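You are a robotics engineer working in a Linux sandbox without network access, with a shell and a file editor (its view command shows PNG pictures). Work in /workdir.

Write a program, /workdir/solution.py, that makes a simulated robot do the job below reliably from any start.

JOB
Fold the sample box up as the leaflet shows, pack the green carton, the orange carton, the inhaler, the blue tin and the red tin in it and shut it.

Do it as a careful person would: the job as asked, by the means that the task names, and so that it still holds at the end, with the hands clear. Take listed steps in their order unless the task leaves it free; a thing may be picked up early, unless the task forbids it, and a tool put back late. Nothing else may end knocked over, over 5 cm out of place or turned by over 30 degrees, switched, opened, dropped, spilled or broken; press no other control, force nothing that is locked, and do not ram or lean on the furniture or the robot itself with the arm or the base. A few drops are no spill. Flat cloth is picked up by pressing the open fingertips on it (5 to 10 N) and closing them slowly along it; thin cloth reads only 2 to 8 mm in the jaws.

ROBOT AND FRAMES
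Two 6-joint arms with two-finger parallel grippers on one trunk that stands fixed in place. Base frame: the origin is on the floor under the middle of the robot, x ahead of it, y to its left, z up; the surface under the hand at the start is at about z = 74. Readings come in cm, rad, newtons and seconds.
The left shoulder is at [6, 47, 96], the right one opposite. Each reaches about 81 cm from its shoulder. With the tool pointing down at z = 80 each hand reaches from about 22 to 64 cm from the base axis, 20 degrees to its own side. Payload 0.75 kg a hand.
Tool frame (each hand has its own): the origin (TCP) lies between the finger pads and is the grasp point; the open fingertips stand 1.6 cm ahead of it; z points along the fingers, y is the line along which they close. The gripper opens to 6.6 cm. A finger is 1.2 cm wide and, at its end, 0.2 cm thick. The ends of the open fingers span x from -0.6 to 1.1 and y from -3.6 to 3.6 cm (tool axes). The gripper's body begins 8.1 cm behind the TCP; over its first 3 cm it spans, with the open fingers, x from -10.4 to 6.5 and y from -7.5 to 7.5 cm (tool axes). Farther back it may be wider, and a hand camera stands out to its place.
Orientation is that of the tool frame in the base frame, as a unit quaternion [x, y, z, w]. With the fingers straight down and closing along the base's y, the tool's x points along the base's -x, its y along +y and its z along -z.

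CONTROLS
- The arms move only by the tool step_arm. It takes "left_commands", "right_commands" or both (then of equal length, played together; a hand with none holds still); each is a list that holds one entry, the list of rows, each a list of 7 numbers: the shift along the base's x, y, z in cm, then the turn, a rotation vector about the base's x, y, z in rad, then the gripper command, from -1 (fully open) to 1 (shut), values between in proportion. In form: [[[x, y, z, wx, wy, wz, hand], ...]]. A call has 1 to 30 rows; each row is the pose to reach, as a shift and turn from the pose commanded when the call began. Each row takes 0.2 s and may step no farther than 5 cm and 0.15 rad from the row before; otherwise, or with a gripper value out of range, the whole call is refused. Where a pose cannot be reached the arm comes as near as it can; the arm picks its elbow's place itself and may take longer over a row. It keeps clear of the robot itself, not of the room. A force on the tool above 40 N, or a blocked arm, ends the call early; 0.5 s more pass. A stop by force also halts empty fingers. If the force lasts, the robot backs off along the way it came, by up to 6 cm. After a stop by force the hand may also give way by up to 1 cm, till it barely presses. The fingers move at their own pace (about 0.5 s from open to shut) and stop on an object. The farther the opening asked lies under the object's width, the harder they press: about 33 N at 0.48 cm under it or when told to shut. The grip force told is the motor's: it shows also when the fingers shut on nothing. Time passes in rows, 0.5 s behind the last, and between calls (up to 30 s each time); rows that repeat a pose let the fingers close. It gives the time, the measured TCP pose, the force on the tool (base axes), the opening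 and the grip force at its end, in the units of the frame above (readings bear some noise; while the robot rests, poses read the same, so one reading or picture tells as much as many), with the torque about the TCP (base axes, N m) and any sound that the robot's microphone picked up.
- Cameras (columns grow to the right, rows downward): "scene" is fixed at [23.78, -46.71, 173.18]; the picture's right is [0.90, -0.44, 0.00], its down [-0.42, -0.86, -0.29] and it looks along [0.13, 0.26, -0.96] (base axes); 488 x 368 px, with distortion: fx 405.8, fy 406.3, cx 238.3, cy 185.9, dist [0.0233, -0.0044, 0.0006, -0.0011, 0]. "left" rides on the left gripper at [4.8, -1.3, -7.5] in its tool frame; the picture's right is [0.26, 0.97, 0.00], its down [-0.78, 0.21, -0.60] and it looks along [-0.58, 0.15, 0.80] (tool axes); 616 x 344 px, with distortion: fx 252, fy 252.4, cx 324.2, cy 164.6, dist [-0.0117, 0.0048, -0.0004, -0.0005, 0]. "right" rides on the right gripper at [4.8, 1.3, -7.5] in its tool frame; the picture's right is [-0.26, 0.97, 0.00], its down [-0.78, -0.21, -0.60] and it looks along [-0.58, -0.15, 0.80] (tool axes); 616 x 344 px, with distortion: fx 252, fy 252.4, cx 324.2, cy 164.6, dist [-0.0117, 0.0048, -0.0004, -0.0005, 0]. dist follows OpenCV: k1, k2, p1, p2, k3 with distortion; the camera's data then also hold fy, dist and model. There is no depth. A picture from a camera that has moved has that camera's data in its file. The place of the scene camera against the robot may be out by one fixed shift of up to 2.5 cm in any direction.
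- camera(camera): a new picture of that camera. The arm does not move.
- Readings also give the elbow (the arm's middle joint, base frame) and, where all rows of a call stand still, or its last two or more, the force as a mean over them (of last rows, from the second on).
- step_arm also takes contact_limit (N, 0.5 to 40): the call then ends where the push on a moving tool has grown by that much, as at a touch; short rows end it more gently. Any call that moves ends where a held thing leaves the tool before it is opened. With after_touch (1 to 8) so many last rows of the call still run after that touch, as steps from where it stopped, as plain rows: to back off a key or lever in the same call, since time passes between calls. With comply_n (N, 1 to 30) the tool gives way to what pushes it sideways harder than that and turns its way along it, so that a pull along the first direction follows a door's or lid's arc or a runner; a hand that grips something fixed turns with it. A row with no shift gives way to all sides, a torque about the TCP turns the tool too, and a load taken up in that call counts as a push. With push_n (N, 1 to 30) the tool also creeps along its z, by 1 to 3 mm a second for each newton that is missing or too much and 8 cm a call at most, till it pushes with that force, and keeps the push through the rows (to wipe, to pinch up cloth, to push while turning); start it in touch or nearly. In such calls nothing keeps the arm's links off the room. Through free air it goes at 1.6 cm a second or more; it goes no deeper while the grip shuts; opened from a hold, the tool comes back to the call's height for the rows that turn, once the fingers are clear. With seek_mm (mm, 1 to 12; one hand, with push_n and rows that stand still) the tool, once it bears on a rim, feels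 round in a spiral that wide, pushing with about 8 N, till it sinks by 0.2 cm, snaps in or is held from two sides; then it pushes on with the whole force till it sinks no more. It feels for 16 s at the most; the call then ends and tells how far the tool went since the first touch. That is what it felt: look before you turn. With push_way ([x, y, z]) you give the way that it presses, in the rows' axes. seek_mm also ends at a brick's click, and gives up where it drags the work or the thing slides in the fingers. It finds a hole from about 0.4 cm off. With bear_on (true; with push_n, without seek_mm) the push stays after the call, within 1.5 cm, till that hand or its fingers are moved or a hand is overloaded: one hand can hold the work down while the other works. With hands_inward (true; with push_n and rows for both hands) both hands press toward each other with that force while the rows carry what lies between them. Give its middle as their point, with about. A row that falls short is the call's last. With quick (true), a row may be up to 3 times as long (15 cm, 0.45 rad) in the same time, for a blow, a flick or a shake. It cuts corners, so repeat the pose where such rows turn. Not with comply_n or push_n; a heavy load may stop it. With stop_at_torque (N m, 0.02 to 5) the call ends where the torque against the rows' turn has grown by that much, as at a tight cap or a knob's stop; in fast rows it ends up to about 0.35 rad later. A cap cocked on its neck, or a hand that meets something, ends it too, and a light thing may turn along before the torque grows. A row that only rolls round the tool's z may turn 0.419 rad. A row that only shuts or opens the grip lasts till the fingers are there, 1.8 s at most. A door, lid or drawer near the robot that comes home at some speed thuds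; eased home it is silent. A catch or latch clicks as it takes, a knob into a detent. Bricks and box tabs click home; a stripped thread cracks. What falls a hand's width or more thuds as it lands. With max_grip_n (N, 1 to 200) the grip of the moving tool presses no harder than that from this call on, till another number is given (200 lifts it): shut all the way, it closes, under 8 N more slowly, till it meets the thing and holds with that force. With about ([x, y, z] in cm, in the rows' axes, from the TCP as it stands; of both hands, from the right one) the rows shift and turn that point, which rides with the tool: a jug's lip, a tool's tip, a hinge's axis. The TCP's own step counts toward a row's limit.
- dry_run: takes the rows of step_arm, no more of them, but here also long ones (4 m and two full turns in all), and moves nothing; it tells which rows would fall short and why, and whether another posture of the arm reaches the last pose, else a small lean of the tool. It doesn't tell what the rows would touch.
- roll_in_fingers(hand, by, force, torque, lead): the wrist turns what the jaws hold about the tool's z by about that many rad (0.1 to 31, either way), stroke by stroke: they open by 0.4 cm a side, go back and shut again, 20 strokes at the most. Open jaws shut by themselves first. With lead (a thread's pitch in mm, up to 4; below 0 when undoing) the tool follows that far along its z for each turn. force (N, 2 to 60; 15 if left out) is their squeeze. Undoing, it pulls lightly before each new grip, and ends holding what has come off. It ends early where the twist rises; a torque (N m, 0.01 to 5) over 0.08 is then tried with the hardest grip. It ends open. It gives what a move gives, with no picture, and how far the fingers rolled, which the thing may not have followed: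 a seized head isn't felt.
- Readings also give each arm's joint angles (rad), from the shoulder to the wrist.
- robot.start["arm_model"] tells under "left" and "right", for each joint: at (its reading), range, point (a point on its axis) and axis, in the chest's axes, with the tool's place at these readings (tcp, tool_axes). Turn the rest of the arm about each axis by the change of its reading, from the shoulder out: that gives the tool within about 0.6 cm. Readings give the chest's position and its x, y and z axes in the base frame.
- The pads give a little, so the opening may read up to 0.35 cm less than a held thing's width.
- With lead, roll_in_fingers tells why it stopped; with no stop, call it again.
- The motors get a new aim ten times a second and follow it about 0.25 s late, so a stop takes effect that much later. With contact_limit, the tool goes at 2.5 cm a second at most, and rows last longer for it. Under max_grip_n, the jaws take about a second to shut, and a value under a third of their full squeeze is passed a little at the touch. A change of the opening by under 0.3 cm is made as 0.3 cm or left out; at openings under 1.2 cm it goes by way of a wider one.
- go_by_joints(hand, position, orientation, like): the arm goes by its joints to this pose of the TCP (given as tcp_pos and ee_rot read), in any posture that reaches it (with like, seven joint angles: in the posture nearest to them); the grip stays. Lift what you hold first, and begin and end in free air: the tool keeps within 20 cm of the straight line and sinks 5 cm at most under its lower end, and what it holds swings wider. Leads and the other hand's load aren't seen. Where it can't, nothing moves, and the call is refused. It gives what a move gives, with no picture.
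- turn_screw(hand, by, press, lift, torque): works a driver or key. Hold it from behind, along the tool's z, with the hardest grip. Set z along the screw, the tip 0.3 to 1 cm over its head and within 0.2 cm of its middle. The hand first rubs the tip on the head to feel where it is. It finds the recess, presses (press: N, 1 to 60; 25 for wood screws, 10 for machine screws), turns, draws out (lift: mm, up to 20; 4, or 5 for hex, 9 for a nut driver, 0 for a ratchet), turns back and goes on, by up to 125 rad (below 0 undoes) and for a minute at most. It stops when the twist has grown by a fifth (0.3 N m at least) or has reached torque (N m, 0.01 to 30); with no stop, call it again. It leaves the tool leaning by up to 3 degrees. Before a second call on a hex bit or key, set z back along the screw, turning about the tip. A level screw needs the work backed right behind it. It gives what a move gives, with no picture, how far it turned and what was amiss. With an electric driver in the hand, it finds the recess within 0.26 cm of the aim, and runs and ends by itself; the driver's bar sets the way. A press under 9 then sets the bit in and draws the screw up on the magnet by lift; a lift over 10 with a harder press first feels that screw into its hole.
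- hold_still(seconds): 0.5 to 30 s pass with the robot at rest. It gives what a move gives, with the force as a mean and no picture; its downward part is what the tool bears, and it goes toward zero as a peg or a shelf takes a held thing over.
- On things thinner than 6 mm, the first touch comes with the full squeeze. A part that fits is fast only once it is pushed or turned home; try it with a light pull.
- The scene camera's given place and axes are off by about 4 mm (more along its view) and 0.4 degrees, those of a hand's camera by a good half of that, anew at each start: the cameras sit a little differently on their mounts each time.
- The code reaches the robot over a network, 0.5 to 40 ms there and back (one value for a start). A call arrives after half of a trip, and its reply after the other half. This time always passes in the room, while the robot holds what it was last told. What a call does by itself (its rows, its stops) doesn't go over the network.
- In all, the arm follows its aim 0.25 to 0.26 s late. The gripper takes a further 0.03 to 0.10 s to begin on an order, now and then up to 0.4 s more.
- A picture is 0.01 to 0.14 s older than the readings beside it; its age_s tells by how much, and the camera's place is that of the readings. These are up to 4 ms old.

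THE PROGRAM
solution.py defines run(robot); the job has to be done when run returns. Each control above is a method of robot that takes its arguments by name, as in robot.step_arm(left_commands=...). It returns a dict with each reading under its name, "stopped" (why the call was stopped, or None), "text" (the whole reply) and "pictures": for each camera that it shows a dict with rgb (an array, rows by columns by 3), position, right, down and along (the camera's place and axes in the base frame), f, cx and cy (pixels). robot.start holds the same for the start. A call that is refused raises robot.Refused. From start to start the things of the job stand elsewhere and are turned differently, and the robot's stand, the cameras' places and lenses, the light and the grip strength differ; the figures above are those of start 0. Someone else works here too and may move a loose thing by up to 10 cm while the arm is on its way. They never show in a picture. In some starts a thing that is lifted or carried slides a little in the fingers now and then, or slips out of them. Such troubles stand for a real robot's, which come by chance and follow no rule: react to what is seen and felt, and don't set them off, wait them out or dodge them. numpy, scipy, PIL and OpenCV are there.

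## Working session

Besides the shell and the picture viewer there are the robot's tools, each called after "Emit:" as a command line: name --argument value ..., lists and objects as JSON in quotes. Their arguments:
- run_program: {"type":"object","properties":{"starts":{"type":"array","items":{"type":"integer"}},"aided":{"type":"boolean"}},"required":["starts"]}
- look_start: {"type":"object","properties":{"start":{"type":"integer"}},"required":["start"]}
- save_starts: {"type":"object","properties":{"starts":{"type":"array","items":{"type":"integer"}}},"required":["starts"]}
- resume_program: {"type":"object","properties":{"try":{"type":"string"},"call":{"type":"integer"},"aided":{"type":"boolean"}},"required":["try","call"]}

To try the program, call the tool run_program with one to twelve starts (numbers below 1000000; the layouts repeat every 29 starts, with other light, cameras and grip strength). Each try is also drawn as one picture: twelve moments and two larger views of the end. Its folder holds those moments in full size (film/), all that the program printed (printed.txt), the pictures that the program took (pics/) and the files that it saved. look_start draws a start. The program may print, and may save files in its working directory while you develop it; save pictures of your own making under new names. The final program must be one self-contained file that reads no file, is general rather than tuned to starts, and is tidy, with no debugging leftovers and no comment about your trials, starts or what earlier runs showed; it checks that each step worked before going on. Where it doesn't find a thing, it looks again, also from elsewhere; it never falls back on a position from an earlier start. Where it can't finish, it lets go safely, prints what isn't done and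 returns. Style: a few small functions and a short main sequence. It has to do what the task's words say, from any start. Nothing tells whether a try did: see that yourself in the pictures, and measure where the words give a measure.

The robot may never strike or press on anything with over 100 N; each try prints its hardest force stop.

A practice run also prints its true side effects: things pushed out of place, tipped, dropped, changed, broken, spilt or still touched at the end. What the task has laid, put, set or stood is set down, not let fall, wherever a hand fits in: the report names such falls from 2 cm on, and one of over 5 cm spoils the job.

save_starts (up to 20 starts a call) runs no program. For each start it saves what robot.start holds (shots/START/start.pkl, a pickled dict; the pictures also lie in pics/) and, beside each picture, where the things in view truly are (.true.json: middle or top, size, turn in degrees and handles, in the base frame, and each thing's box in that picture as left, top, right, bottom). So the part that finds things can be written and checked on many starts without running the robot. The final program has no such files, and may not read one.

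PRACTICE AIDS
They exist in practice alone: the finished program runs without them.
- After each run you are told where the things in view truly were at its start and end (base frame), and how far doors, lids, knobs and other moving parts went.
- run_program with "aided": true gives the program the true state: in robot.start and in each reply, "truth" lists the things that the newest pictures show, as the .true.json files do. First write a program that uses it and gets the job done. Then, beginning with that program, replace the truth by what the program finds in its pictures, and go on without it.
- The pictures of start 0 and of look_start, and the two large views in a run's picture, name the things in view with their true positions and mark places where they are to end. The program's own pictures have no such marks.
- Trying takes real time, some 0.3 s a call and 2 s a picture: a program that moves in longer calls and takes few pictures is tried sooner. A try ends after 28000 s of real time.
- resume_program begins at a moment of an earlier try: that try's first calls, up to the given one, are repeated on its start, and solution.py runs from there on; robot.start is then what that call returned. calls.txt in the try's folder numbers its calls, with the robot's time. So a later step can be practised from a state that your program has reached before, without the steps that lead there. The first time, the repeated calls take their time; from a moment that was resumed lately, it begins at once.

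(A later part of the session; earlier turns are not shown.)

```bash
cd /workdir; cat src/p3.py src/p4.py
```

```text
# ---------------------------------------------------------------- pictures

CELL = 0.25     # of the maps that pictures are laid out on


def pixels(pic, q):
    depth = np.maximum(q[..., 2], 1e-3)
    x, y = q[..., 0] / depth, q[..., 1] / depth
    k1, k2, p1, p2 = pic.get('dist', np.zeros(4))[:4]
    r = np.minimum(x * x + y * y, 4)
    d = 1 + k1 * r + k2 * r * r
    return np.stack([pic['f'] * (x * d + 2 * p1 * x * y + p2 * (r + 2 * x * x)) + pic['cx'],
                     pic.get('fy', pic['f']) * (y * d + p1 * (r + 2 * y * y) + 2 * p2 * x * y) + pic['cy']], -1)


def inside(pic, px, margin):
    return ((px > margin) & (px < np.array(pic['rgb'].shape[1::-1]) - 1 - margin)).all(-1)


def grown(mask, size):
    return cv2.dilate(mask.astype(np.uint8), np.ones((size, size))) > 0


class View:
    """A picture, balanced so that the table is grey, and where it shows card (1), table (-1) or neither."""

    def __init__(self, name, pic, belief):
        self.name, self.pic, self.belief = name, pic, belief
        u, _, v = np.linalg.svd(np.array([pic['right'], pic['down'], pic['along']]).T)
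        self.given = pose(u @ v, pic['position'])
        rgb = cv2.GaussianBlur(pic['rgb'].astype(np.float32), (0, 0), 0.8) + 6
        if name not in belief.tint:
            table = self.map(rgb, (32, -15, TABLE), 45)[:, 130:-130].reshape(-1, 3)
            table = table[table.mean(1) > 0.6 * np.percentile(rgb.mean(2), 90)]
            brown = np.log(table[:, 0] / table[:, 2])
            belief.tint[name] = np.median(table[brown < np.percentile(brown, 15) + 0.12], 0)
        rgb /= belief.tint[name]
        self.rgb = rgb = rgb / np.float32(np.percentile(rgb.max(2), 85))
        self.brown, self.light = np.log(rgb[..., 0] / rgb[..., 2]), rgb.max(2)
        dark = ((self.light < 0.5) & (self.brown < 0.15) | (self.light < 0.2)).astype(np.uint8)
        self.dark = grown(cv2.morphologyEx(dark, cv2.MORPH_OPEN, np.ones((5, 5))), 7)
        self.card = np.clip(self.brown / 0.08 - 1.9, np.clip(4 - self.light / 0.15, -1, 0), 1) * ~grown(dark, 3)
        self.layers = np.dstack([self.brown, np.log(rgb.mean(2)), self.dark]).astype(np.float32)

    def camera(self, x=None):
        """Where the camera truly was."""
        x, C = self.belief.x if x is None else x, self.given
        if self.name in SIGN:
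            sign = SIGN[self.name]
            q = ik(sign, C @ inv(MOUNT[self.name]))
            C = fk(sign, q + x[Belief.JOINTS[self.name]]) @ inv(fk(sign, q)) @ C
        return C @ twist(x[Belief.CAMERA[self.name]])

    def sample(self, layer, points):
        px = np.clip(pixels(self.pic, at(inv(self.camera()), points)), -9, 999).astype(np.float32)
        return cv2.remap(layer.astype(np.float32), px, None, cv2.INTER_LINEAR)

    def map(self, layer, middle, half):
        """A layer of the picture, laid out on the level square about a point."""
        s = np.arange(-half, half + 0.01, CELL)
        return self.sample(layer, np.stack(np.meshgrid(s, s, 0), -1)[:, :, 0] + middle)


def silhouette(bodies, eye, middle, half):
    """What convex bodies cover of such a map, seen from the eye."""
    mask = np.zeros([int(2 * half / CELL) + 1] * 2, np.uint8)
    for P in bodies:
        P = eye + (P - eye) * (eye[2] - middle[2]) / np.maximum(eye[2] - P[:, 2:], 2)
        cv2.fillConvexPoly(mask, cv2.convexHull((((P - middle)[:, :2] + half) / CELL * 8).astype(np.int32)), 1, shift=3)
    return mask.astype(np.float32)


def seek(views, layers, bodies, T, half, span, turns, rim=0):
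    """Slide and turn bodies from T till their silhouettes cover the most evidence. Gives the pose and that area."""
    middle, best = T[:3, 3], (T, -np.inf)
    maps = [(view.map(layer, middle, half + span), view.camera()[:3, 3]) for view, layer in zip(views, layers)]
    for yaw in turns:
        turned, score = T @ lying(0, 0, yaw, 0), 0
        for evidence, eye in maps:
            mask = silhouette([at(turned, P) for P in bodies], eye, middle, half)
            score = score + cv2.matchTemplate(evidence, 2 * mask - grown(mask, 2 * int(rim / CELL) + 1), cv2.TM_CCORR)
        _, top, _, cell = cv2.minMaxLoc(score * CELL ** 2)
        if top > best[1]:
            best = shift(*np.array(cell) * CELL - span, 0) @ turned, top
    return best


def match(layers, px, n, kind, width, reach):
    """Search along each normal. Gives the offset, whether an edge was found, and whether the place is in view."""
    s = np.arange(-reach - 4, reach + 4.01, 0.5)
    profile = 0
    for o in (-1.5, 0, 1.5):
        m = (px[:, None] + (n[:, None] * s[:, None] + n[:, None, ::-1] * (-o, o)) * width[:, None, None]).astype(np.float32)
        profile = profile + cv2.remap(layers, m, None, cv2.INTER_LINEAR, borderValue=(0, 0, 9)) / 3

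    def tap(channel, *offsets):
        return np.array([profile[:, 8 + k:len(s) - 8 + k, channel] for k in offsets])
    flanks = tap(1, -7, 7)
    e = np.choose(kind[:, None], [(tap(0, -3, -2) - tap(0, 2, 3)).mean(0) / 0.1, np.abs(tap(1, -2) - tap(1, 2))[0] / 0.06,
                                  ((flanks.min(0) + flanks.mean(0)) / 2 - tap(1, 0)[0]) / 0.035])
    hidden, s = tap(2, -3, 0, 3).sum(0) > 0.01, s[8:-8]
    peak = (e >= np.roll(e, 1, 1)) & (e > np.roll(e, -1, 1)) & (e > 1) & ~hidden
    score = peak * np.minimum(e, 3) * np.exp(-0.85 * (s / reach) ** 2)
    j, r = score[:, 1:-1].argmax(1) + 1, np.arange(len(px))
    a, b, c = e[r, j - 1], e[r, j], e[r, j + 1]
    seen = ~hidden[:, len(s) // 2]
    return (s[j] + 0.25 * np.clip((a - c) / np.minimum(a - 2 * b + c, -1e-6), -1, 1)) * width, (score[r, j] > 0) & seen, seen


# ---------------------------------------------------------------- what is known: calibration, box pose, crease angles

class Belief:
    """A Kalman filter over joint offsets, camera mounts, the box's pose and its crease angles."""
    JOINTS = {'right': slice(0, 6), 'left': slice(12, 18)}
    CAMERA = {'right': slice(6, 12), 'left': slice(18, 24), 'scene': slice(24, 30)}
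    BOX, ANGLES = slice(30, 33), slice(33, 33 + len(NAMES))

    def __init__(self):
        arm = np.r_[np.array([1, 0.6, 0.6, 2, 1.5, 2.5]) * DEG, [0.3 * DEG] * 3, [0.3] * 3]
        sd = np.r_[arm, arm, [0.5 * DEG] * 3, [1.5] * 3, np.full(3 + len(NAMES), 1e-4)]
        self.x, self.P, self.tint = np.zeros(len(sd)), np.diag(sd ** 2), {}

    def reset(self, index, value, sd):
        self.P[index, :] = self.P[:, index] = 0
        self.x[index], self.P[index, index] = value, sd ** 2

    def place(self, B, sd):
        for k, (value, s) in enumerate(((B[0, 3], sd), (B[1, 3], sd), (heading(B) * DEG, sd / 20))):
            self.reset(self.BOX.start + k, value, s)

    def expect(self, name, degrees, sd):
        self.reset(self.ANGLES.start + NAMES.index(name), degrees * DEG, sd * DEG)

    def angle(self, name):
        return self.x[self.ANGLES][NAMES.index(name)] / DEG

    def box(self, x=None):
        b = (self.x if x is None else x)[self.BOX]
        return lying(b[0], b[1], b[2] / DEG)

    def frames(self, angles={}):
        return panel_frames([angles.get(name, self.angle(name)) * DEG for name in NAMES])

    def bodies(self, angles={}):
        return [at(T, slab) for T, slab in zip(self.frames(angles), EDGES.slabs)]

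    def fit(self, views, reaches, start=None):
        """Fit the card's edges to pictures. Gives, for each edge point in view, its panel and whether it was met."""
        size = len(self.x)
        play = np.concatenate([np.repeat([0.08 * DEG, 0.04] if v.name in SIGN else [0.01 * DEG, 0.01], 3) for v in views])
        W = np.diag(np.r_[np.zeros(size), play ** -2.])
        W[:size, :size] = inv(self.P)
        x0 = np.r_[self.x, 0 * play]
        x, A = x0.copy(), np.zeros((len(views), 6, len(x0)))
        if start is not None:
            x[self.BOX] = *start[:2, 3], heading(start) * DEG

        def eye(i, x):
            return inv(self.box(x)) @ views[i].camera(x) @ twist(x[size + 6 * i:][:6])
        for i, view in enumerate(views):
            back = inv(eye(i, x))
            for k in np.r_[self.JOINTS.get(view.name, []), self.CAMERA[view.name], self.BOX, size + 6 * i + np.arange(6)]:
                D = back @ eye(i, x + 1e-5 * (np.arange(len(x)) == k))
                A[i, :, int(k)] = np.array([D[2, 1], D[0, 2], D[1, 0], *D[:3, 3]]) / 1e-5
        for reach in reaches:
            rows = []
            for i, view in enumerate(views):
                px, n, kind, width, by_camera, by_angle, panel = EDGES.visible(view.pic, eye(i, x), x[self.ANGLES])
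                J = by_camera @ A[i]
                J[:, self.ANGLES] = by_angle
                if len(px):
                    rows.append((J, kind, width, panel, *match(view.layers, px, n, kind, width, reach)))
            need(rows, 'the box is out of sight')
            J, kind, width, panel, offset, found, seen = map(np.concatenate, zip(*rows))
            dx = np.zeros(len(x))
            for k in range(5):
                sd = max(0.7, reach / (2 + k)) * np.sqrt(width)
                w = (found & ((kind == OUTLINE) | (reach <= 10))) / (1 + ((offset - J @ dx) / sd) ** 2) ** 2 / (4 * sd ** 2)
                H = J.T @ (J * w[:, None]) + W
                dx = np.linalg.solve(H, J.T @ (w * offset) - W @ (x - x0))
            x += dx
        P = inv(H)[:size, :size]
        self.x, self.P = x[:size], (P + P.T) / 2
        return panel[seen], (found & (np.abs(offset - J @ dx) < 1.5 * np.sqrt(width)))[seen]


# ---------------------------------------------------------------- finding the blank, the leaflet and the board

DRAWINGS = np.array([(22.2, -15, 2, 4.5), (22.2, -5, 1.7, 4.5), (22.2, 5.2, 1.8, 4.4), (21.4, 15.3, 2.1, 4.6),
                     (13.6, -15.1, 3.6, 3.8), (13.1, -5.4, 3.4, 2.6), (13.3, 4.9, 2.7, 2.6), (13.8, 15.1, 2.3, 4.5),
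                     (4.9, 10.1, 3.7, 4), (4.5, -10, 4, 3.2)])       # on the leaflet: up, left, half height, half width


def block(length, width, low, high):
    return np.array(list(product((-length / 2, length / 2), (-width / 2, width / 2), (low, high))))


def find_blank(views, belief, B, span, turns):
    """The pose of the box near B, by its silhouette, and the area of card that this covers."""
    return seek(views, [v.card for v in views], belief.bodies(), B, 36, span, turns)


def find_angle(views, belief, name, guess):
    """The angle of a crease, by the box's silhouette."""
    B, angles = belief.box(), np.arange(-3, 125, 3.)
    middle = at(B, (0, -6, 0))
    maps = [(view.map(view.card, middle, 36), view.camera()[:3, 3]) for view in views]
    score = -0.002 * (angles - guess) ** 2
    for k, angle in enumerate(angles):
        bodies = [at(B, P) for P in belief.bodies({name: angle})]
        score[k] += sum(np.vdot(card, silhouette(bodies, eye, middle, 36)) for card, eye in maps) * CELL ** 2
    return angles[score.argmax()]


def find_leaflet(views):
    """The frame on the table under the middle of the leaflet's lower edge, x toward its back; None if unseen."""
    def best(frames, directions):
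        ring = np.array([polar(a, r) for r in (0.6, 1.35) for a in directions])
        flat = (DRAWINGS[:, None, :2] + DRAWINGS[:, None, 2:] * ring).reshape(-1, 2)
        points, score = at(frames, np.c_[flat[:, 0] * 0.5, flat[:, 1], 0.8 + flat[:, 0] * 0.866]), 0
        for view in views:
            value = view.sample(np.where(view.dark, 0, 1 + np.clip(view.brown, -0.1, 0.2)), points)
            value = value.reshape(len(frames), len(DRAWINGS), 2, -1)
            contrast = (value[:, :, 0] - value[:, :, 1]).mean(2) - value.std(3).mean(2)
            score = score + (np.maximum(contrast, 0) * (value.min((2, 3)) > 0.8)).sum(1)
        return frames[score.argmax()], score.max()
    T, _ = best(lying(*lattice(np.arange(41, 72, 1.2), np.arange(-50, 5, 1.6), np.arange(-33, 34, 3))), (45, 135, 225, 315))
    for step in (0.4, 0.15):
        s = np.arange(-4, 5) * step
        T, score = best(T @ lying(*lattice(s, s, 2.5 * s), 0), range(0, 360, 30))
    return T, score


def find_board(views):
    """The pose of the dark board that the samples lie on."""
    layers = [np.where(np.abs(v.card) > 0.5, -1, np.clip(-v.brown / 0.15 - 0.5, 0, 1)) for v in views]
    T = lying(47, 15, 0, TABLE + 0.9)
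    for span, turns in ((22, range(0, 180, 6)), (2, range(-4, 5))):
        T, score = seek(views, layers, [block(16, 28, 0, 0)], T, 19, span, turns, rim=2.5)
    return T, score


# ---------------------------------------------------------------- moving

OPEN, TIP = 6.6, np.array([0.2, 0, 1.6])
DOWN = np.diag([-1., 1, -1])
HULL = np.array([*product([0.2], (-3.5, 3.5), [1.6]), *product((-2.5, 2.5), (-7.5, 7.5), (-8.1, -10.5)),
                 *product((6.5, -10.4), (-2.5, 2.5), (-8.1, -12)), *product((-4.5, 4.5), (-4.5, 4.5), [-22])])
SAG = np.array([0.145, 0.145, 0.145, 0.6, 0.45, 0.6]) * DEG     # a joint's give, for each N m of the arm's weight
SOFT = np.array([0.19, 0.19, 0.19, 0.6, 0.5, 0.6]) * DEG        # and for each N m of a push
STICK = np.array([0.13, 0.22, 0.25, 0.2, 0.24, 0.19]) * DEG     # what friction holds back without load
RUB = np.array([0.05, 0.09, 0.055, 0.1, 0.1, 0.1]) * DEG        # and for each N m


def loads(sign, q, push, finger):
    """The joints' torques from the arm's weight, and from a push of the fingertip that lies `finger` along y."""
    F = [shift(6, -47 * sign, 96)] + chain(sign, q)
    p = np.array([T[:3, 3] for T in F])
    axes = np.array([T[:3, :3] @ axis for T, axis in zip(F, (Z * sign, Y, Y, Z * sign, Y, Z * sign))])

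    def torques(last, point, force):
        return (axes * np.cross(point - p[:6], force)).sum(1) * (np.arange(6) <= last) / 100
    weight = torques(1, p[1:3].mean(0), -7.8 * Z) + torques(2, p[2:4].mean(0), -7.8 * Z)
    return weight + torques(5, at(F[6], -11 * Z), -8.3 * Z), torques(5, at(F[6], TIP + finger * Y), -push)


class Arm:
    """Moves the true tool along poses, leading each joint by what its give and its friction hold back."""

    def __init__(self, robot, belief, side):
        self.robot, self.belief, self.side, self.sign = robot, belief, side, SIGN[side]
        self.reading, self.width = robot.start, robot.start[side + '_gripper_width']
        self.wanted, self.drag, self.push = self.joints(), np.zeros(6), np.zeros(3)
        self.aim = fk(self.sign, self.wanted - SAG * loads(self.sign, self.wanted, self.push, 0)[0])
        self.crept, self.clicks = False, 0

    def joints(self):
        return np.delete(self.reading[self.side + '_joint angles'], 2)

    def offsets(self):
        return self.belief.x[Belief.JOINTS[self.side]]

    def pose(self):
        return fk(self.sign, self.joints() + self.offsets())

    @property
    def goal(self):
        return fk(self.sign, self.wanted + self.offsets())

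    def opening(self):
        return self.reading[self.side + '_gripper_width']

    def rows(self, stops, speed, push, finger, free):
        """For each row: the pose to command, the opening, the joint angles meant, and the state of their friction."""
        rows, A, w0, drag, pushed = [], self.goal, self.width, self.drag, self.push
        q0 = self.joints() if free else self.wanted
        for stop in stops:
            B, w1 = stop if isinstance(stop, tuple) else (A, stop) if np.isscalar(stop) else (stop, w0)
            d, r = B[:3, 3] - A[:3, 3], rotvec(B[:3, :3] @ A[:3, :3].T)
            for f in fractions(max(norm(d) / (0.2 * speed), norm(r) / min(0.13, 0.02 * speed), norm(push - pushed) / 10,
                                   abs(w1 - w0) / (0.2 * speed))):
                q = ik(self.sign, between(A, B, f)) - self.offsets()
                weight, load = loads(self.sign, q, pushed + (push - pushed) * f, finger)
                lead = -SOFT * load if push.any() else q - q0
                drag, q0 = np.clip(drag + lead / (0.1 * DEG), -1, 1), q
                aim = fk(self.sign, q - SAG * weight - SOFT * load + drag * (STICK + RUB * np.abs(weight)))
                last = rows[-1][0] if rows else self.aim
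                far = max(norm(aim[:3, 3] - last[:3, 3]) / 4.8, norm(rotvec(aim[:3, :3] @ last[:3, :3].T)) / 0.14)
                rows += [(between(last, aim, g), w0 + (w1 - w0) * f, q, drag) for g in fractions(far)]
            A, w0, pushed = B, w1, push
        return rows

    def move(self, *stops, speed=12, push=(0, 0, 0), finger=0, free=False, rest=0, holding=False, **options):
        """Go through the stops: poses, openings, or (pose, opening). Fails if the robot stops short."""
        push = np.array(push, float)
        rows = self.rows(stops, speed, push, finger, free)
        rows += rows[-1:] * max(rest, int(rows[-1][1] != (rows[-2][1] if rows[1:] else self.width)))
        rows = [(T, w, q, drag) for (T, _, q, drag), w in zip(rows, [self.width] + [row[1] for row in rows])]
        while rows:
            part, rows = rows[:30], rows[30:]
            commands = [[*(T[:3, 3] - self.aim[:3, 3]), *rotvec(T[:3, :3] @ self.aim[:3, :3].T),
                         float(np.clip(1 - 2 * w / OPEN, -1, 1))] for T, w, _, _ in part]
            self.reading = self.robot.step_arm(**{self.side + '_commands': [commands]}, **options)
            (self.aim, self.width, self.wanted, self.drag), self.push = part[-1], push
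            self.clicks += self.reading.get('heard', '').count('click')
            stopped = self.reading['stopped']
            if stopped or 'out of reach' in self.reading['text']:
                self.wanted, self.push = self.joints(), np.zeros(3)
                self.aim = fk(self.sign, self.wanted - (0 if stopped else SAG * loads(self.sign, self.wanted, self.push, 0)[0]))
                slipped = re.search(r'row (\d+).*left the tool', stopped or '')
                need(slipped and not holding)
                rows = part[max(0, min(int(slipped[1]), len(part)) - 2):] + rows
        self.crept |= 'push_n' in options
        if free:
            read, meant = fk(self.sign, self.joints()), fk(self.sign, self.wanted)
            miss = np.clip(read[:3, 3] - meant[:3, 3], -1.5, 1.5) * (0.35, 0.35, 0.9 if self.crept else 0.35)
            self.aim = pose(self.aim[:3, :3] @ rot(0.35 * rotvec(meant[:3, :3].T @ read[:3, :3])), self.aim[:3, 3] + miss)
            self.crept = False

    def press(self, *stops, force=13, rub=0, **options):
        """Move while bearing down on the table; rub is the push that it takes to slide."""
        self.move(*stops, push=rub - (force + 2) * Z, push_n=force, push_way=[0, 0, -1], **options)

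    def land(self, T, finger=0):
        """Let the fingertips sink gently onto what lies under them at T."""
        self.move(shift(0, 0, 0.7) @ T, free=True)
        self.press(self.goal, force=4, finger=finger, rest=4)
        self.aim, self.wanted = shift(0, 0, -0.7) @ self.aim, ik(self.sign, T) - self.offsets()

    def follow(self, *stops, tries=2, speed=6, **options):
        """Move against a load, leaning into it by as much as the tool trails."""
        for _ in range(tries):
            self.move(*stops, speed=speed, **options)
            miss, stops = fk(self.sign, self.joints())[:3, 3] - fk(self.sign, self.wanted)[:3, 3], (self.goal,)
            if norm(miss) < 0.15:
                break
            self.aim = shift(*miss * min(0.7, 0.4 / norm(miss))) @ self.aim

    def settle(self, tolerance=0.2):
        """In free air: correct till the tool is where it is meant to be."""
        for _ in range(4):
            if norm(self.pose()[:3, 3] - self.goal[:3, 3]) < tolerance:
                break
            self.move(self.goal, free=True)

    def route(self, T, over):
        """Up till the hand is `over` the table, across while rolling the way the wrist can, and down to T."""
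        def raised(P):
            return shift(0, 0, max(0, TABLE + over - at(P, HULL)[:, 2].min())) @ P
        A, B = raised(self.goal), raised(T)
        qa, qb = ik(self.sign, A), ik(self.sign, B)
        return [raised(pose(fk(self.sign, qa + (qb - qa) * f)[:3, :3], between(A, B, f)[:3, 3])) for f in np.linspace(0, 1, 5)] + [T]

    def travel(self, T, width=OPEN, over=9.5, **options):
        way = self.route(T, over)
        self.move(way[0], *[(P, width) for P in way[1:]], free=True, speed=20, **options)

    def let_go(self, rise=8):
        """Open a little and lift the hand from wherever it has got to."""
        self.width = self.opening()
        self.move((self.pose(), min(OPEN, self.width + 1.5)), max_grip_n=200)
        self.move(shift(0, 0, 1.5) @ self.pose())
        self.move(shift(0, 0, rise) @ self.goal, free=True)


class Room:
    """What stands about: the robot's platform, the table's near edge, the leaflet and the board."""

    def __init__(self):
        self.edge, self.leaflet, self.board = 0, lying(46, -22, 0), None

    def gap(self, P):
        """About how far points are from the leaflet and from the board with its samples."""
        x, y, z = np.moveaxis(at(inv(self.leaflet), P), -1, 0)
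        gap = np.max([np.maximum(z - 0.8, 0) * 0.5 - x * 0.866, np.abs(y) - 23, z - 28], 0)
        if self.board is None:
            return gap
        return np.minimum(gap, (np.abs(at(inv(self.board), P)) - (8, 14, 2.5)).max(-1))

    def for_hand(self, sign, T):
        """The room, in cm, that an arm has to spare along a run of tool poses (the last axis of the batch)."""
        P, q, tip = at(T, HULL), ik(sign, T), T[..., :3, 3]
        jump = np.abs(np.diff(q, axis=-2, prepend=q[..., :1, :])).max(-1)
        return np.min([self.gap(P).min(-1), np.maximum(P[..., 0] - 18, P[..., 2] - 85).min(-1),
                       np.maximum(P[..., 0] - self.edge - 1, 9 * (P[..., 2] - TABLE - 0.6)).min(-1),
                       59.1 - norm(wrist(sign, T), axis=-1), np.hypot(tip[..., 0] - 6, tip[..., 1] + 47 * sign) - 27,
                       15 * (np.minimum(q - LIMITS[0], LIMITS[1] - q)[..., [0, 1, 3, 4, 5]].min(-1) - 0.06),
                       15 * (q[..., 4] - 0.12), 15 * (np.pi - jump)], 0).min(-1)

    def for_box(self, B, points):
        """The room that the box has to spare at B."""
        P = at(B, points)
        platform = P[..., 0] - np.where(P[..., 2] > TABLE + 2, 17, 11)
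        return np.minimum(np.minimum(self.gap(P), platform).min(-1), B[..., 0, 3] - self.edge - 3)
```

```bash
cd /workdir; cat src/p5.py src/p6.py
```

```text
# ---------------------------------------------------------------- looking, and making room for a step

SIDES = (1, -1)
ARMS = {'right': 0, 'left': 1}


def tool(z, y, tip, offset=0):
    """The tool pose whose fingers point along z and close along y; tip lies `offset` along y from between their ends."""
    z = unit(z)
    y = unit(y - z * (z @ y))
    R = np.array([np.cross(y, z), y, z]).T
    return pose(R, tip - R @ (TIP + Y * offset))


def jaws(side, tilt, width, x, z=CARD):
    """The hand with one fingertip at (x, 0, z) and the other `width` from it, `tilt` degrees above the x axis."""
    c, s = polar(tilt)
    return tool((s, 0, -c), -side * np.array([c, 0, s]), np.array([x, 0, z]), side * width / 2)


def crease(name, along=0):
    """The frame on the table at a flat panel's crease, x pointing outward."""
    _, point, axis, _ = PANELS[name]
    out = np.cross(Z, axis)
    return pose(np.array([out, np.cross(Z, out), Z]).T, np.array([*point, 0.]) + np.abs(axis) * along)


class Stance:
    """The ways in which an arm can do a step, each given by its extreme tool poses in the box frame."""

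    def __init__(self, side, poses, *choices):
        self.side, self.choices = side, list(product(*choices))
        self.poses = np.array([poses(*choice) for choice in self.choices])

    def room(self, room, B):
        return room.for_hand(SIGN[self.side], B[..., None, None, :, :] @ self.poses)


class Job:
    """The arms, and what is known of the box and the room."""

    def __init__(self, robot):
        self.robot, self.belief, self.room = robot, Belief(), Room()
        self.right, self.left = Arm(robot, self.belief, 'right'), Arm(robot, self.belief, 'left')
        self.angle, self.box, self.locked = self.belief.angle, self.belief.box, False

    def view(self, name):
        return View(name, self.robot.camera(camera=name)['pictures'][name], self.belief)

    def park(self, arm):
        """Out of the other arm's way, with the camera on the box."""
        x, y = self.box()[:2, 3]
        if arm is self.left:
            arm.travel(pose(rot(X * -15 * DEG) @ rot(Z * -80 * DEG) @ DOWN, (30, y + 37, 98)), over=14)
        else:
            arm.travel(pose(rot(Z * 85 * DEG) @ DOWN, (33, y - 30, 101)), over=22)

    def overlook(self, arm, point, height=15):
        """Hold the hand upright where its camera sees this point of the box."""
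        R, point = rot(Z * heading(arm.goal @ pose(DOWN)) * DEG) @ DOWN, at(self.box(), point)
        home = np.array([6 - point[0], -47 * arm.sign - point[1], 0])
        places = np.array([pose(R, (*point[:2], TABLE + height) + R[:, 0] * back + unit(home) * nearer)
                           for nearer in (0, 4, 8, -4, 12) for back in (9, 5, 0)])
        arm.travel(places[np.minimum(self.room.for_hand(arm.sign, places[:, None]), 1).argmax()])

    def look(self, guesses={}):
        """Find the box again; guesses are the likely angles of the creases that were just worked on."""
        belief, views = self.belief, [self.view(name) for name in ('scene', 'left', 'right')]
        for name in NAMES:
            if name in guesses or abs(self.angle(name)) > 1:
                belief.expect(name, guesses.get(name, self.angle(name)), 0.5 if self.locked and name in LOCKED else 3)
        for span, turns in ((12, range(-24, 25, 4)), (1, range(-2, 3))):
            belief.place(find_blank(views, belief, self.box(), span, turns)[0], 0.4)
            for name, guess in guesses.items():
                belief.expect(name, find_angle(views, belief, name, guess), 6)
        return belief.fit(views, (7, 5, 4, 3, 3))

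    def points(self):
        F = self.belief.frames()[EDGES.panel[::5]]
        return at(F, EDGES.point[::5, None])[:, 0]

    def choose(self, stance):
        """The way of doing a step that has room and needs the least roll of the wrist."""
        arm = getattr(self, stance.side)
        roll = np.abs(ik(arm.sign, self.box() @ stance.poses[:, 0])[:, 5] - arm.joints()[5])
        score = np.minimum(stance.room(self.room, self.box()), 1.5) - 0.05 * roll - 0.02 * np.arange(len(roll))
        return stance.choices[score.argmax()]

    def make_room(self, *stances, later=()):
        """Carry the box to where these steps have room, and the later ones too if that can be."""
        for _ in range(2):
            walls = [name for name in ('far side', 'near side') if self.angle(name) > 65]
            now = min(stance.room(self.room, self.box()).max() for stance in stances)
            plan = walls and now < 0.3 and plan_carry(self, walls, stances, later, now)
            if not plan:
                return
            carry(self, *plan)
            self.look()

    def attempts(self, count, what, done, act, guesses=dict):
        """Act till a step is done. After a failed move the hands let go, and the box is looked at anew."""
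        for _ in range(count):
            if done():
                return
            try:
                act()
            except Failed:
                self.release()
                self.look(guesses())
        need(done(), what)

    def release(self):
        for arm in (self.left, self.right):
            for _ in range(3):
                try:
                    if at(arm.pose(), HULL)[:, 2].min() < TABLE + 9:
                        arm.let_go()
                    break
                except Failed:
                    pass


def grips(job, walls):
    """Poses in the box frame for pinching a side wall."""
    return np.array([crease(name, along) @ jaws(side, 0, 0, 2.6 * np.cos(job.angle(name) * DEG), 2.6)
                     for name in walls for along in (0, -2.5) for side in SIDES])


def plan_carry(job, walls, stances, later, now):
    """The grip and the way to the best place for the box; None if no place is better than the present one."""
    room, start, points, G = job.room, job.box(), job.points(), grips(job, walls)
    B = lying(*lattice(np.arange(24, 47), np.arange(-33, -3, 1.5), np.arange(-35, 36, 5)))
    free = room.for_box(B, points)
    B, free = B[free > 0.3], free[free > 0.3]
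    spare = np.min([stance.room(room, B).max(-1) for stance in stances] + [free + 1], 0)
    keep = spare > max(now + 0.3, min(spare.max() - 1.5, 0.6))
    B, free, spare = B[keep], free[keep], spare[keep]
    score = 3 * np.minimum(spare, 2.2) + 0.3 * np.minimum(free, 3) - 0.02 * np.abs(heading(B) - heading(start))
    score -= 0.03 * norm(B[:, :2, 3] - start[:2, 3], axis=1)
    for stance in later:
        ahead = stance.room(room, B).max(-1)
        score += 0.5 * np.clip(ahead, -2, 2.2) + (ahead > 0.8)
    for goal in B[np.argsort(-score)[:200]]:
        for via in (between(start, goal, 0.5), lying(goal[0, 3], start[1, 3], heading(goal)),
                    lying(start[0, 3], goal[1, 3], heading(start))):
            way = np.array([between(P, Q, f) for P, Q in ((start, via), (via, goal)) for f in fractions(5)])
            hand = room.for_hand(1, np.r_[[start], way][None] @ G[:, None])
            if room.for_box(way, points).min() > min(0.2, room.for_box(start, points) - 0.2) and hand.max() > -1:
                return G[np.minimum(hand, 2).argmax()], via, goal


def carry(job, grip, via, goal):
    """Pinch a side wall and slide the box over the table."""
    arm, start = job.right, job.box()
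    job.belief.place(max(start, goal, key=lambda B: B[1, 3]), 1)
    job.park(job.left)
    job.belief.place(start, 1)
    arm.travel(shift(0, 0, 3.5) @ start @ grip, 3)
    arm.move(start @ grip, 0, max_grip_n=200)
    arm.move(via @ grip, goal @ grip, speed=8, holding=True)
    job.belief.place(goal, 1)
    arm.move(3, shift(0, 0, 4) @ goal @ grip, free=True)
    job.overlook(arm, (0, 0, 0))


# ---------------------------------------------------------------- the survey at the start

def viewpoints(job, arm, count, rng):
    """Move the arm through varied poses from which its camera sees the blank."""
    for _ in range(20000):
        R = rot((*rng.uniform(-0.6, 0.6, 2) * (1 if arm is job.right else 1.5), 0)) @ rot(Z * rng.uniform(-1.7, 1.7)) @ DOWN
        sight = R @ (-0.42, -0.15 * arm.sign, 0.9)
        target = at(job.box(), (*rng.uniform(-6, 6, 2), 0)) + Y * (6 if arm is job.left else -2)
        T = pose(R, target - sight * rng.uniform(22, 30) - R @ MOUNT[arm.side][:3, 3])
        turned = norm(rotvec(R @ arm.goal[:3, :3].T))
        if sight[2] < -0.7 and 0.6 < turned < 1.5 and at(T, HULL)[:, 2].min() > TABLE + 8:
            way = np.array(arm.route(T, 8))
            if job.room.for_hand(arm.sign, way[-1:]) > 3 and job.room.for_hand(arm.sign, way[2:]) > 0:
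                arm.travel(T, over=8)
                count -= 1
                yield job.view(arm.side)
        if not count:
            return


def survey(job):
    """Find the blank, the leaflet and the board, and calibrate the arms and cameras on the blank's edges."""
    belief, room, rng = job.belief, job.room, np.random.default_rng(1)
    job.left.travel(pose(DOWN, (30, 26, 100)), over=20)
    job.right.travel(pose(rot(Z * 70 * DEG) @ DOWN, (32, -48, 102)), over=20)
    views = [job.view('scene'), job.view('right')]
    B, area = find_blank(views, belief, lying(35, -18, 0), 22, range(-45, 46, 5))
    need(area > 400, 'the blank is not to be seen')
    belief.place(B, 4)
    room.leaflet = shift(-2, 0, 0) @ find_leaflet(views[:1])[0]
    belief.fit(views[:1], (10, 7, 4, 3), find_blank(views[:1], belief, B, 5, range(-6, 7, 2))[0])
    for arm, count in ((job.right, 8), (job.left, 6)):
        for view in viewpoints(job, arm, count, rng):
            start = find_blank([view], belief, job.box(), 6, range(-8, 9, 2))[0]
            belief.fit([view], (14, 10, 7, 4, 3, 3), start)
            views.append(view)
        job.park(arm)
        views += [job.view('scene'), job.view(arm.side)]
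    room.leaflet, room.board, room.edge = find_leaflet(views)[0], find_board(views)[0], 0
    job.look()
    return views


# ---------------------------------------------------------------- folding a panel up from the table

LOCKED = {'front': 89.5, 'top': 82, 'inner': 97, 'far side': 89.5, 'near side': 89.5, 'far front ear': 90, 'near front ear': 90}


def stroke(arm, C, side, length, angle, most):
    """Hold the card down with one fingertip, catch the panel's edge with the other, and swing it up while closing."""
    def low(tilt, width, x, above=0):
        return C @ jaws(side, tilt, width, x, max(CARD, -width * np.sin(tilt * DEG)) + above), width

    def pivot():
        return at(inv(C) @ arm.pose(), TIP + Y * side * arm.opening() / 2)[0]
    x, tilt = polar(angle) @ (length, CARD / 2) + 0.5 - OPEN, -4.5 if angle < 9 else -0.5
    arm.travel(low(tilt, OPEN, x, 2)[0])
    arm.move(low(tilt, OPEN, x, 1.2), free=True)
    if angle < 9:
        arm.land(low(tilt, OPEN, x)[0])
        arm.press(low(tilt, OPEN, x - 0.4), low(tilt, OPEN, x - 0.8), force=4, speed=3, rub=-5 * C[:3, 0], finger=-side * 3.3, rest=1)
        x = pivot()
        arm.press(low(tilt, OPEN, x), *[low(4.2 * f - 4.7, OPEN - 0.8 * f, x + 0.2 * f) for f in fractions(6)],
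                  force=15, speed=5, max_grip_n=11)
    else:
        arm.land(low(tilt, OPEN, x)[0], finger=side * 3.3)
        x = pivot()
        arm.press(low(0, OPEN, x), low(1, 5.9, x), force=15, speed=3, max_grip_n=11, finger=side * 3.3, rest=2)
    width, x, arm.width = arm.opening(), pivot(), max(0, length * np.cos((most - 47) * DEG))
    try:
        arm.press(C @ jaws(side, 47, width - 0.8, x), force=15, speed=7, finger=side * width / 2, rest=8, holding=True)
    except Failed:
        pass
    arm.width, x = arm.opening(), pivot()
    arm.press(low(47, min(OPEN, arm.width + 1), x), low(3, OPEN, x), force=3, finger=side * 3, max_grip_n=200, speed=8)
    arm.move(low(0, OPEN, x, 2), free=True)


def bend_over(arm, C, side, length, angle, most):
    """Hold the card down with one fingertip and lead the standing panel far over with the other, so that it sets upright."""
    back, lever = min(4.8, 5.9 - polar(angle) @ (length, CARD / 2)), 1.7 + 0.3 * length

    def hand(tilt, width, z=CARD):
        return C @ jaws(side, tilt, width, -back, z), width

    def leading(angle):
        d = polar(angle, lever) + polar(angle - 90, CARD / 2) + (back, -CARD / 2)
        return hand(np.arctan2(d[1], d[0]) / DEG, norm(d))
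    way = [leading(a) for a in np.linspace(85, most, 6)]
    arm.travel(hand(0, OPEN, 7)[0])
    arm.move(hand(2, OPEN, 1.5), free=True)
    arm.land(hand(2, OPEN)[0], finger=side * 3)
    arm.press(hand(5, back + 1.2), way[0], force=4, speed=6, finger=side * 3)
    arm.press(*way[:4], speed=5, finger=side * 1.5)
    arm.press(*way[3:], force=18 if length > 4.5 else 13, speed=4, rest=12)
    arm.press(way[4], way[2], way[0], hand(10, OPEN), force=3, finger=side * 2, speed=8)
    arm.move(hand(0, OPEN, 2), free=True)


class Panel:
    """A panel that is folded up from the table till it rests at `goal` degrees, being bent to `most` for that."""

    def __init__(self, name, length, goal, most, middle=0, offset=0):
        self.name, self.length, self.goal, self.most = name, length, goal, most

        def poses(along, side):
            return [self.frame(along) @ T for T in (jaws(side, -4.5, OPEN, length - 6.1, 0.52), jaws(side, 24, 5, -0.5),
                                                    jaws(side, 47, 4, 0), jaws(side, 24, 5, -2.5))]
        self.frame = lambda along: crease(name, middle + along) @ shift(offset, 0, 0)
        self.stance = Stance('right', poses, (0,) if middle else (0, -2.5, 2.5), SIDES)

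    def angle(self, job):
        return job.angle(self.name) + (job.angle('inner') if self.name == 'top' else 0)

    def fold(self, job, later=()):
        def act():
            job.make_room(self.stance, later=later)
            along, side = job.choose(self.stance)
            angle = self.angle(job)
            length = self.length - (0.55 * min(1, angle / 30) if self.name == 'front' else 0)
            (stroke if angle < 60 else bend_over)(job.right, job.box() @ self.frame(along), side, length, angle, self.most)
            job.overlook(job.right, self.frame(0)[:3, 3])
            job.look(guesses(min(angle + 28, self.goal + 8)))

        def guesses(angle=None):
            angle = job.angle(self.name) if angle is None else angle
            return {self.name: angle, 'inner': 5} if self.name == 'top' else {self.name: angle}
        job.attempts(9, f'the {self.name} does not stand', lambda: self.angle(job) >= self.goal, act, guesses)


SIDE_WALLS = [Panel(name, 4.87, 78, 156) for name in ('far side', 'near side')]
FRONT_WALL = [Panel('top', 5.03, 79, 152, offset=0.34), Panel('front', 5.55, 37, 135)]
LID_PARTS = [Panel('flap', 3.99, 44, 102), Panel('far wing', 4.06, 89, 172, -20.1), Panel('near wing', 4.06, 89, 172, -20.1)]


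# ---------------------------------------------------------------- the ears

def sweep(name, side, f, wall=84, z=CARD):
    """One fingertip pins the floor while the other leads an ear in, as f goes from 0 to 1: the pose and the opening."""
    corner = np.array([1 if 'far' in name else -1, 1 if 'front' in name else -1])

    def spot(angle, r):
        return corner * ((9.15, 6.83) + polar(angle + 90, r))
    pin, out = spot(142, 3), 4.68 * np.cos(max(65, wall) * DEG) + 2.1
    ahead = np.sqrt(OPEN ** 2 - (9.15 + out - abs(pin[0])) ** 2) - 6.83 + abs(pin[1])
    first, far = -np.arctan2(out, ahead) / DEG, np.hypot(out, ahead)
    d = spot(first + (134 - first) * f, far + (3 - far) * min(1, 2 * f) ** 2) - pin
    width = min(OPEN, norm(d))
    return lying(*pin, np.arctan2(d[1], d[0]) / DEG, 0) @ jaws(side, 4 - 40 * max(0, f - 0.8), width, 0, z), width


EARS = {name: Stance('right', lambda side: [sweep(name, side, f)[0] for f in (0, 0.5, 1)], SIDES)
        for name in ('far front ear', 'far back ear', 'near back ear', 'near front ear')}


def fold_ear(job, name, later):
    arm, wall = job.right, name.split()[0] + ' side'

    def act():
        job.make_room(EARS[name], later=later)
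        side, = job.choose(EARS[name])

        def hand(f, z=CARD):
            T, width = sweep(name, side, f, job.angle(wall), z)
            return job.box() @ T, width
        way = [hand(f) for f in np.linspace(0, 1, 12)]
        arm.travel(hand(0, 6.5)[0])
        arm.settle()
        arm.move(hand(0, 1.2), free=True)
        arm.land(way[0][0], finger=side * 3)
        arm.press(*way, force=15, finger=side * 1.5, rest=12, speed=9)
        arm.press(*way[-2:-8:-1], force=4, finger=side * 1.5)
        arm.move(shift(0, 0, 7) @ arm.goal, free=True)
        job.overlook(arm, at(inv(job.box()), arm.goal[:3, 3]))
        job.look({name: 72, wall: 78})
    job.attempts(4, f'the {name} does not stay in', lambda: job.angle(name) > 52, act, lambda: {name: 20, wall: 80})
    job.attempts(3, f'the {wall} leans out', lambda: job.angle(wall) > 77, lambda: straighten(job, wall), lambda: {wall: 80})


def straighten(job, wall):
    """Pinch a side wall that leans out and bend it a little past upright."""
    stance = Stance('right', lambda side: [crease(wall) @ jaws(side, 0, 5, -1.2, 1)], SIDES)
    arm, C, (side,) = job.right, job.box() @ crease(wall), job.choose(stance)
    arm.travel(C @ jaws(side, 0, 5, 4.87 * np.cos(job.angle(wall) * DEG) - 3, 5.5), 5)
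    arm.move(C @ jaws(side, 0, 5, -1.2, 1), (C @ jaws(side, 0, 0.3, -0.15, 1), 0.3), 0, C @ jaws(side, 14, 0.3, -0.35, 1), rest=6)
    arm.move((C @ jaws(side, 0, 4, -1.5, 1.5), 4), C @ jaws(side, 0, 4, -1.5, 6.5), free=True)
    job.overlook(arm, crease(wall)[:3, 3])
    job.look({wall: 84})


def fold_walls(job):
    """Leaflet steps 2 to 4: the side walls, the ears, and the front wall with its top creased."""
    steps = [panel.stance for panel in SIDE_WALLS] + list(EARS.values()) + [panel.stance for panel in FRONT_WALL]
    for panel in sorted(SIDE_WALLS, key=lambda panel: -min(0, panel.stance.room(job.room, job.box()).max())):
        panel.fold(job, steps[2:])
    for k, name in enumerate(EARS):
        fold_ear(job, name, steps[3 + k:])
    for panel in FRONT_WALL:
        panel.fold(job, steps[-1:])
```

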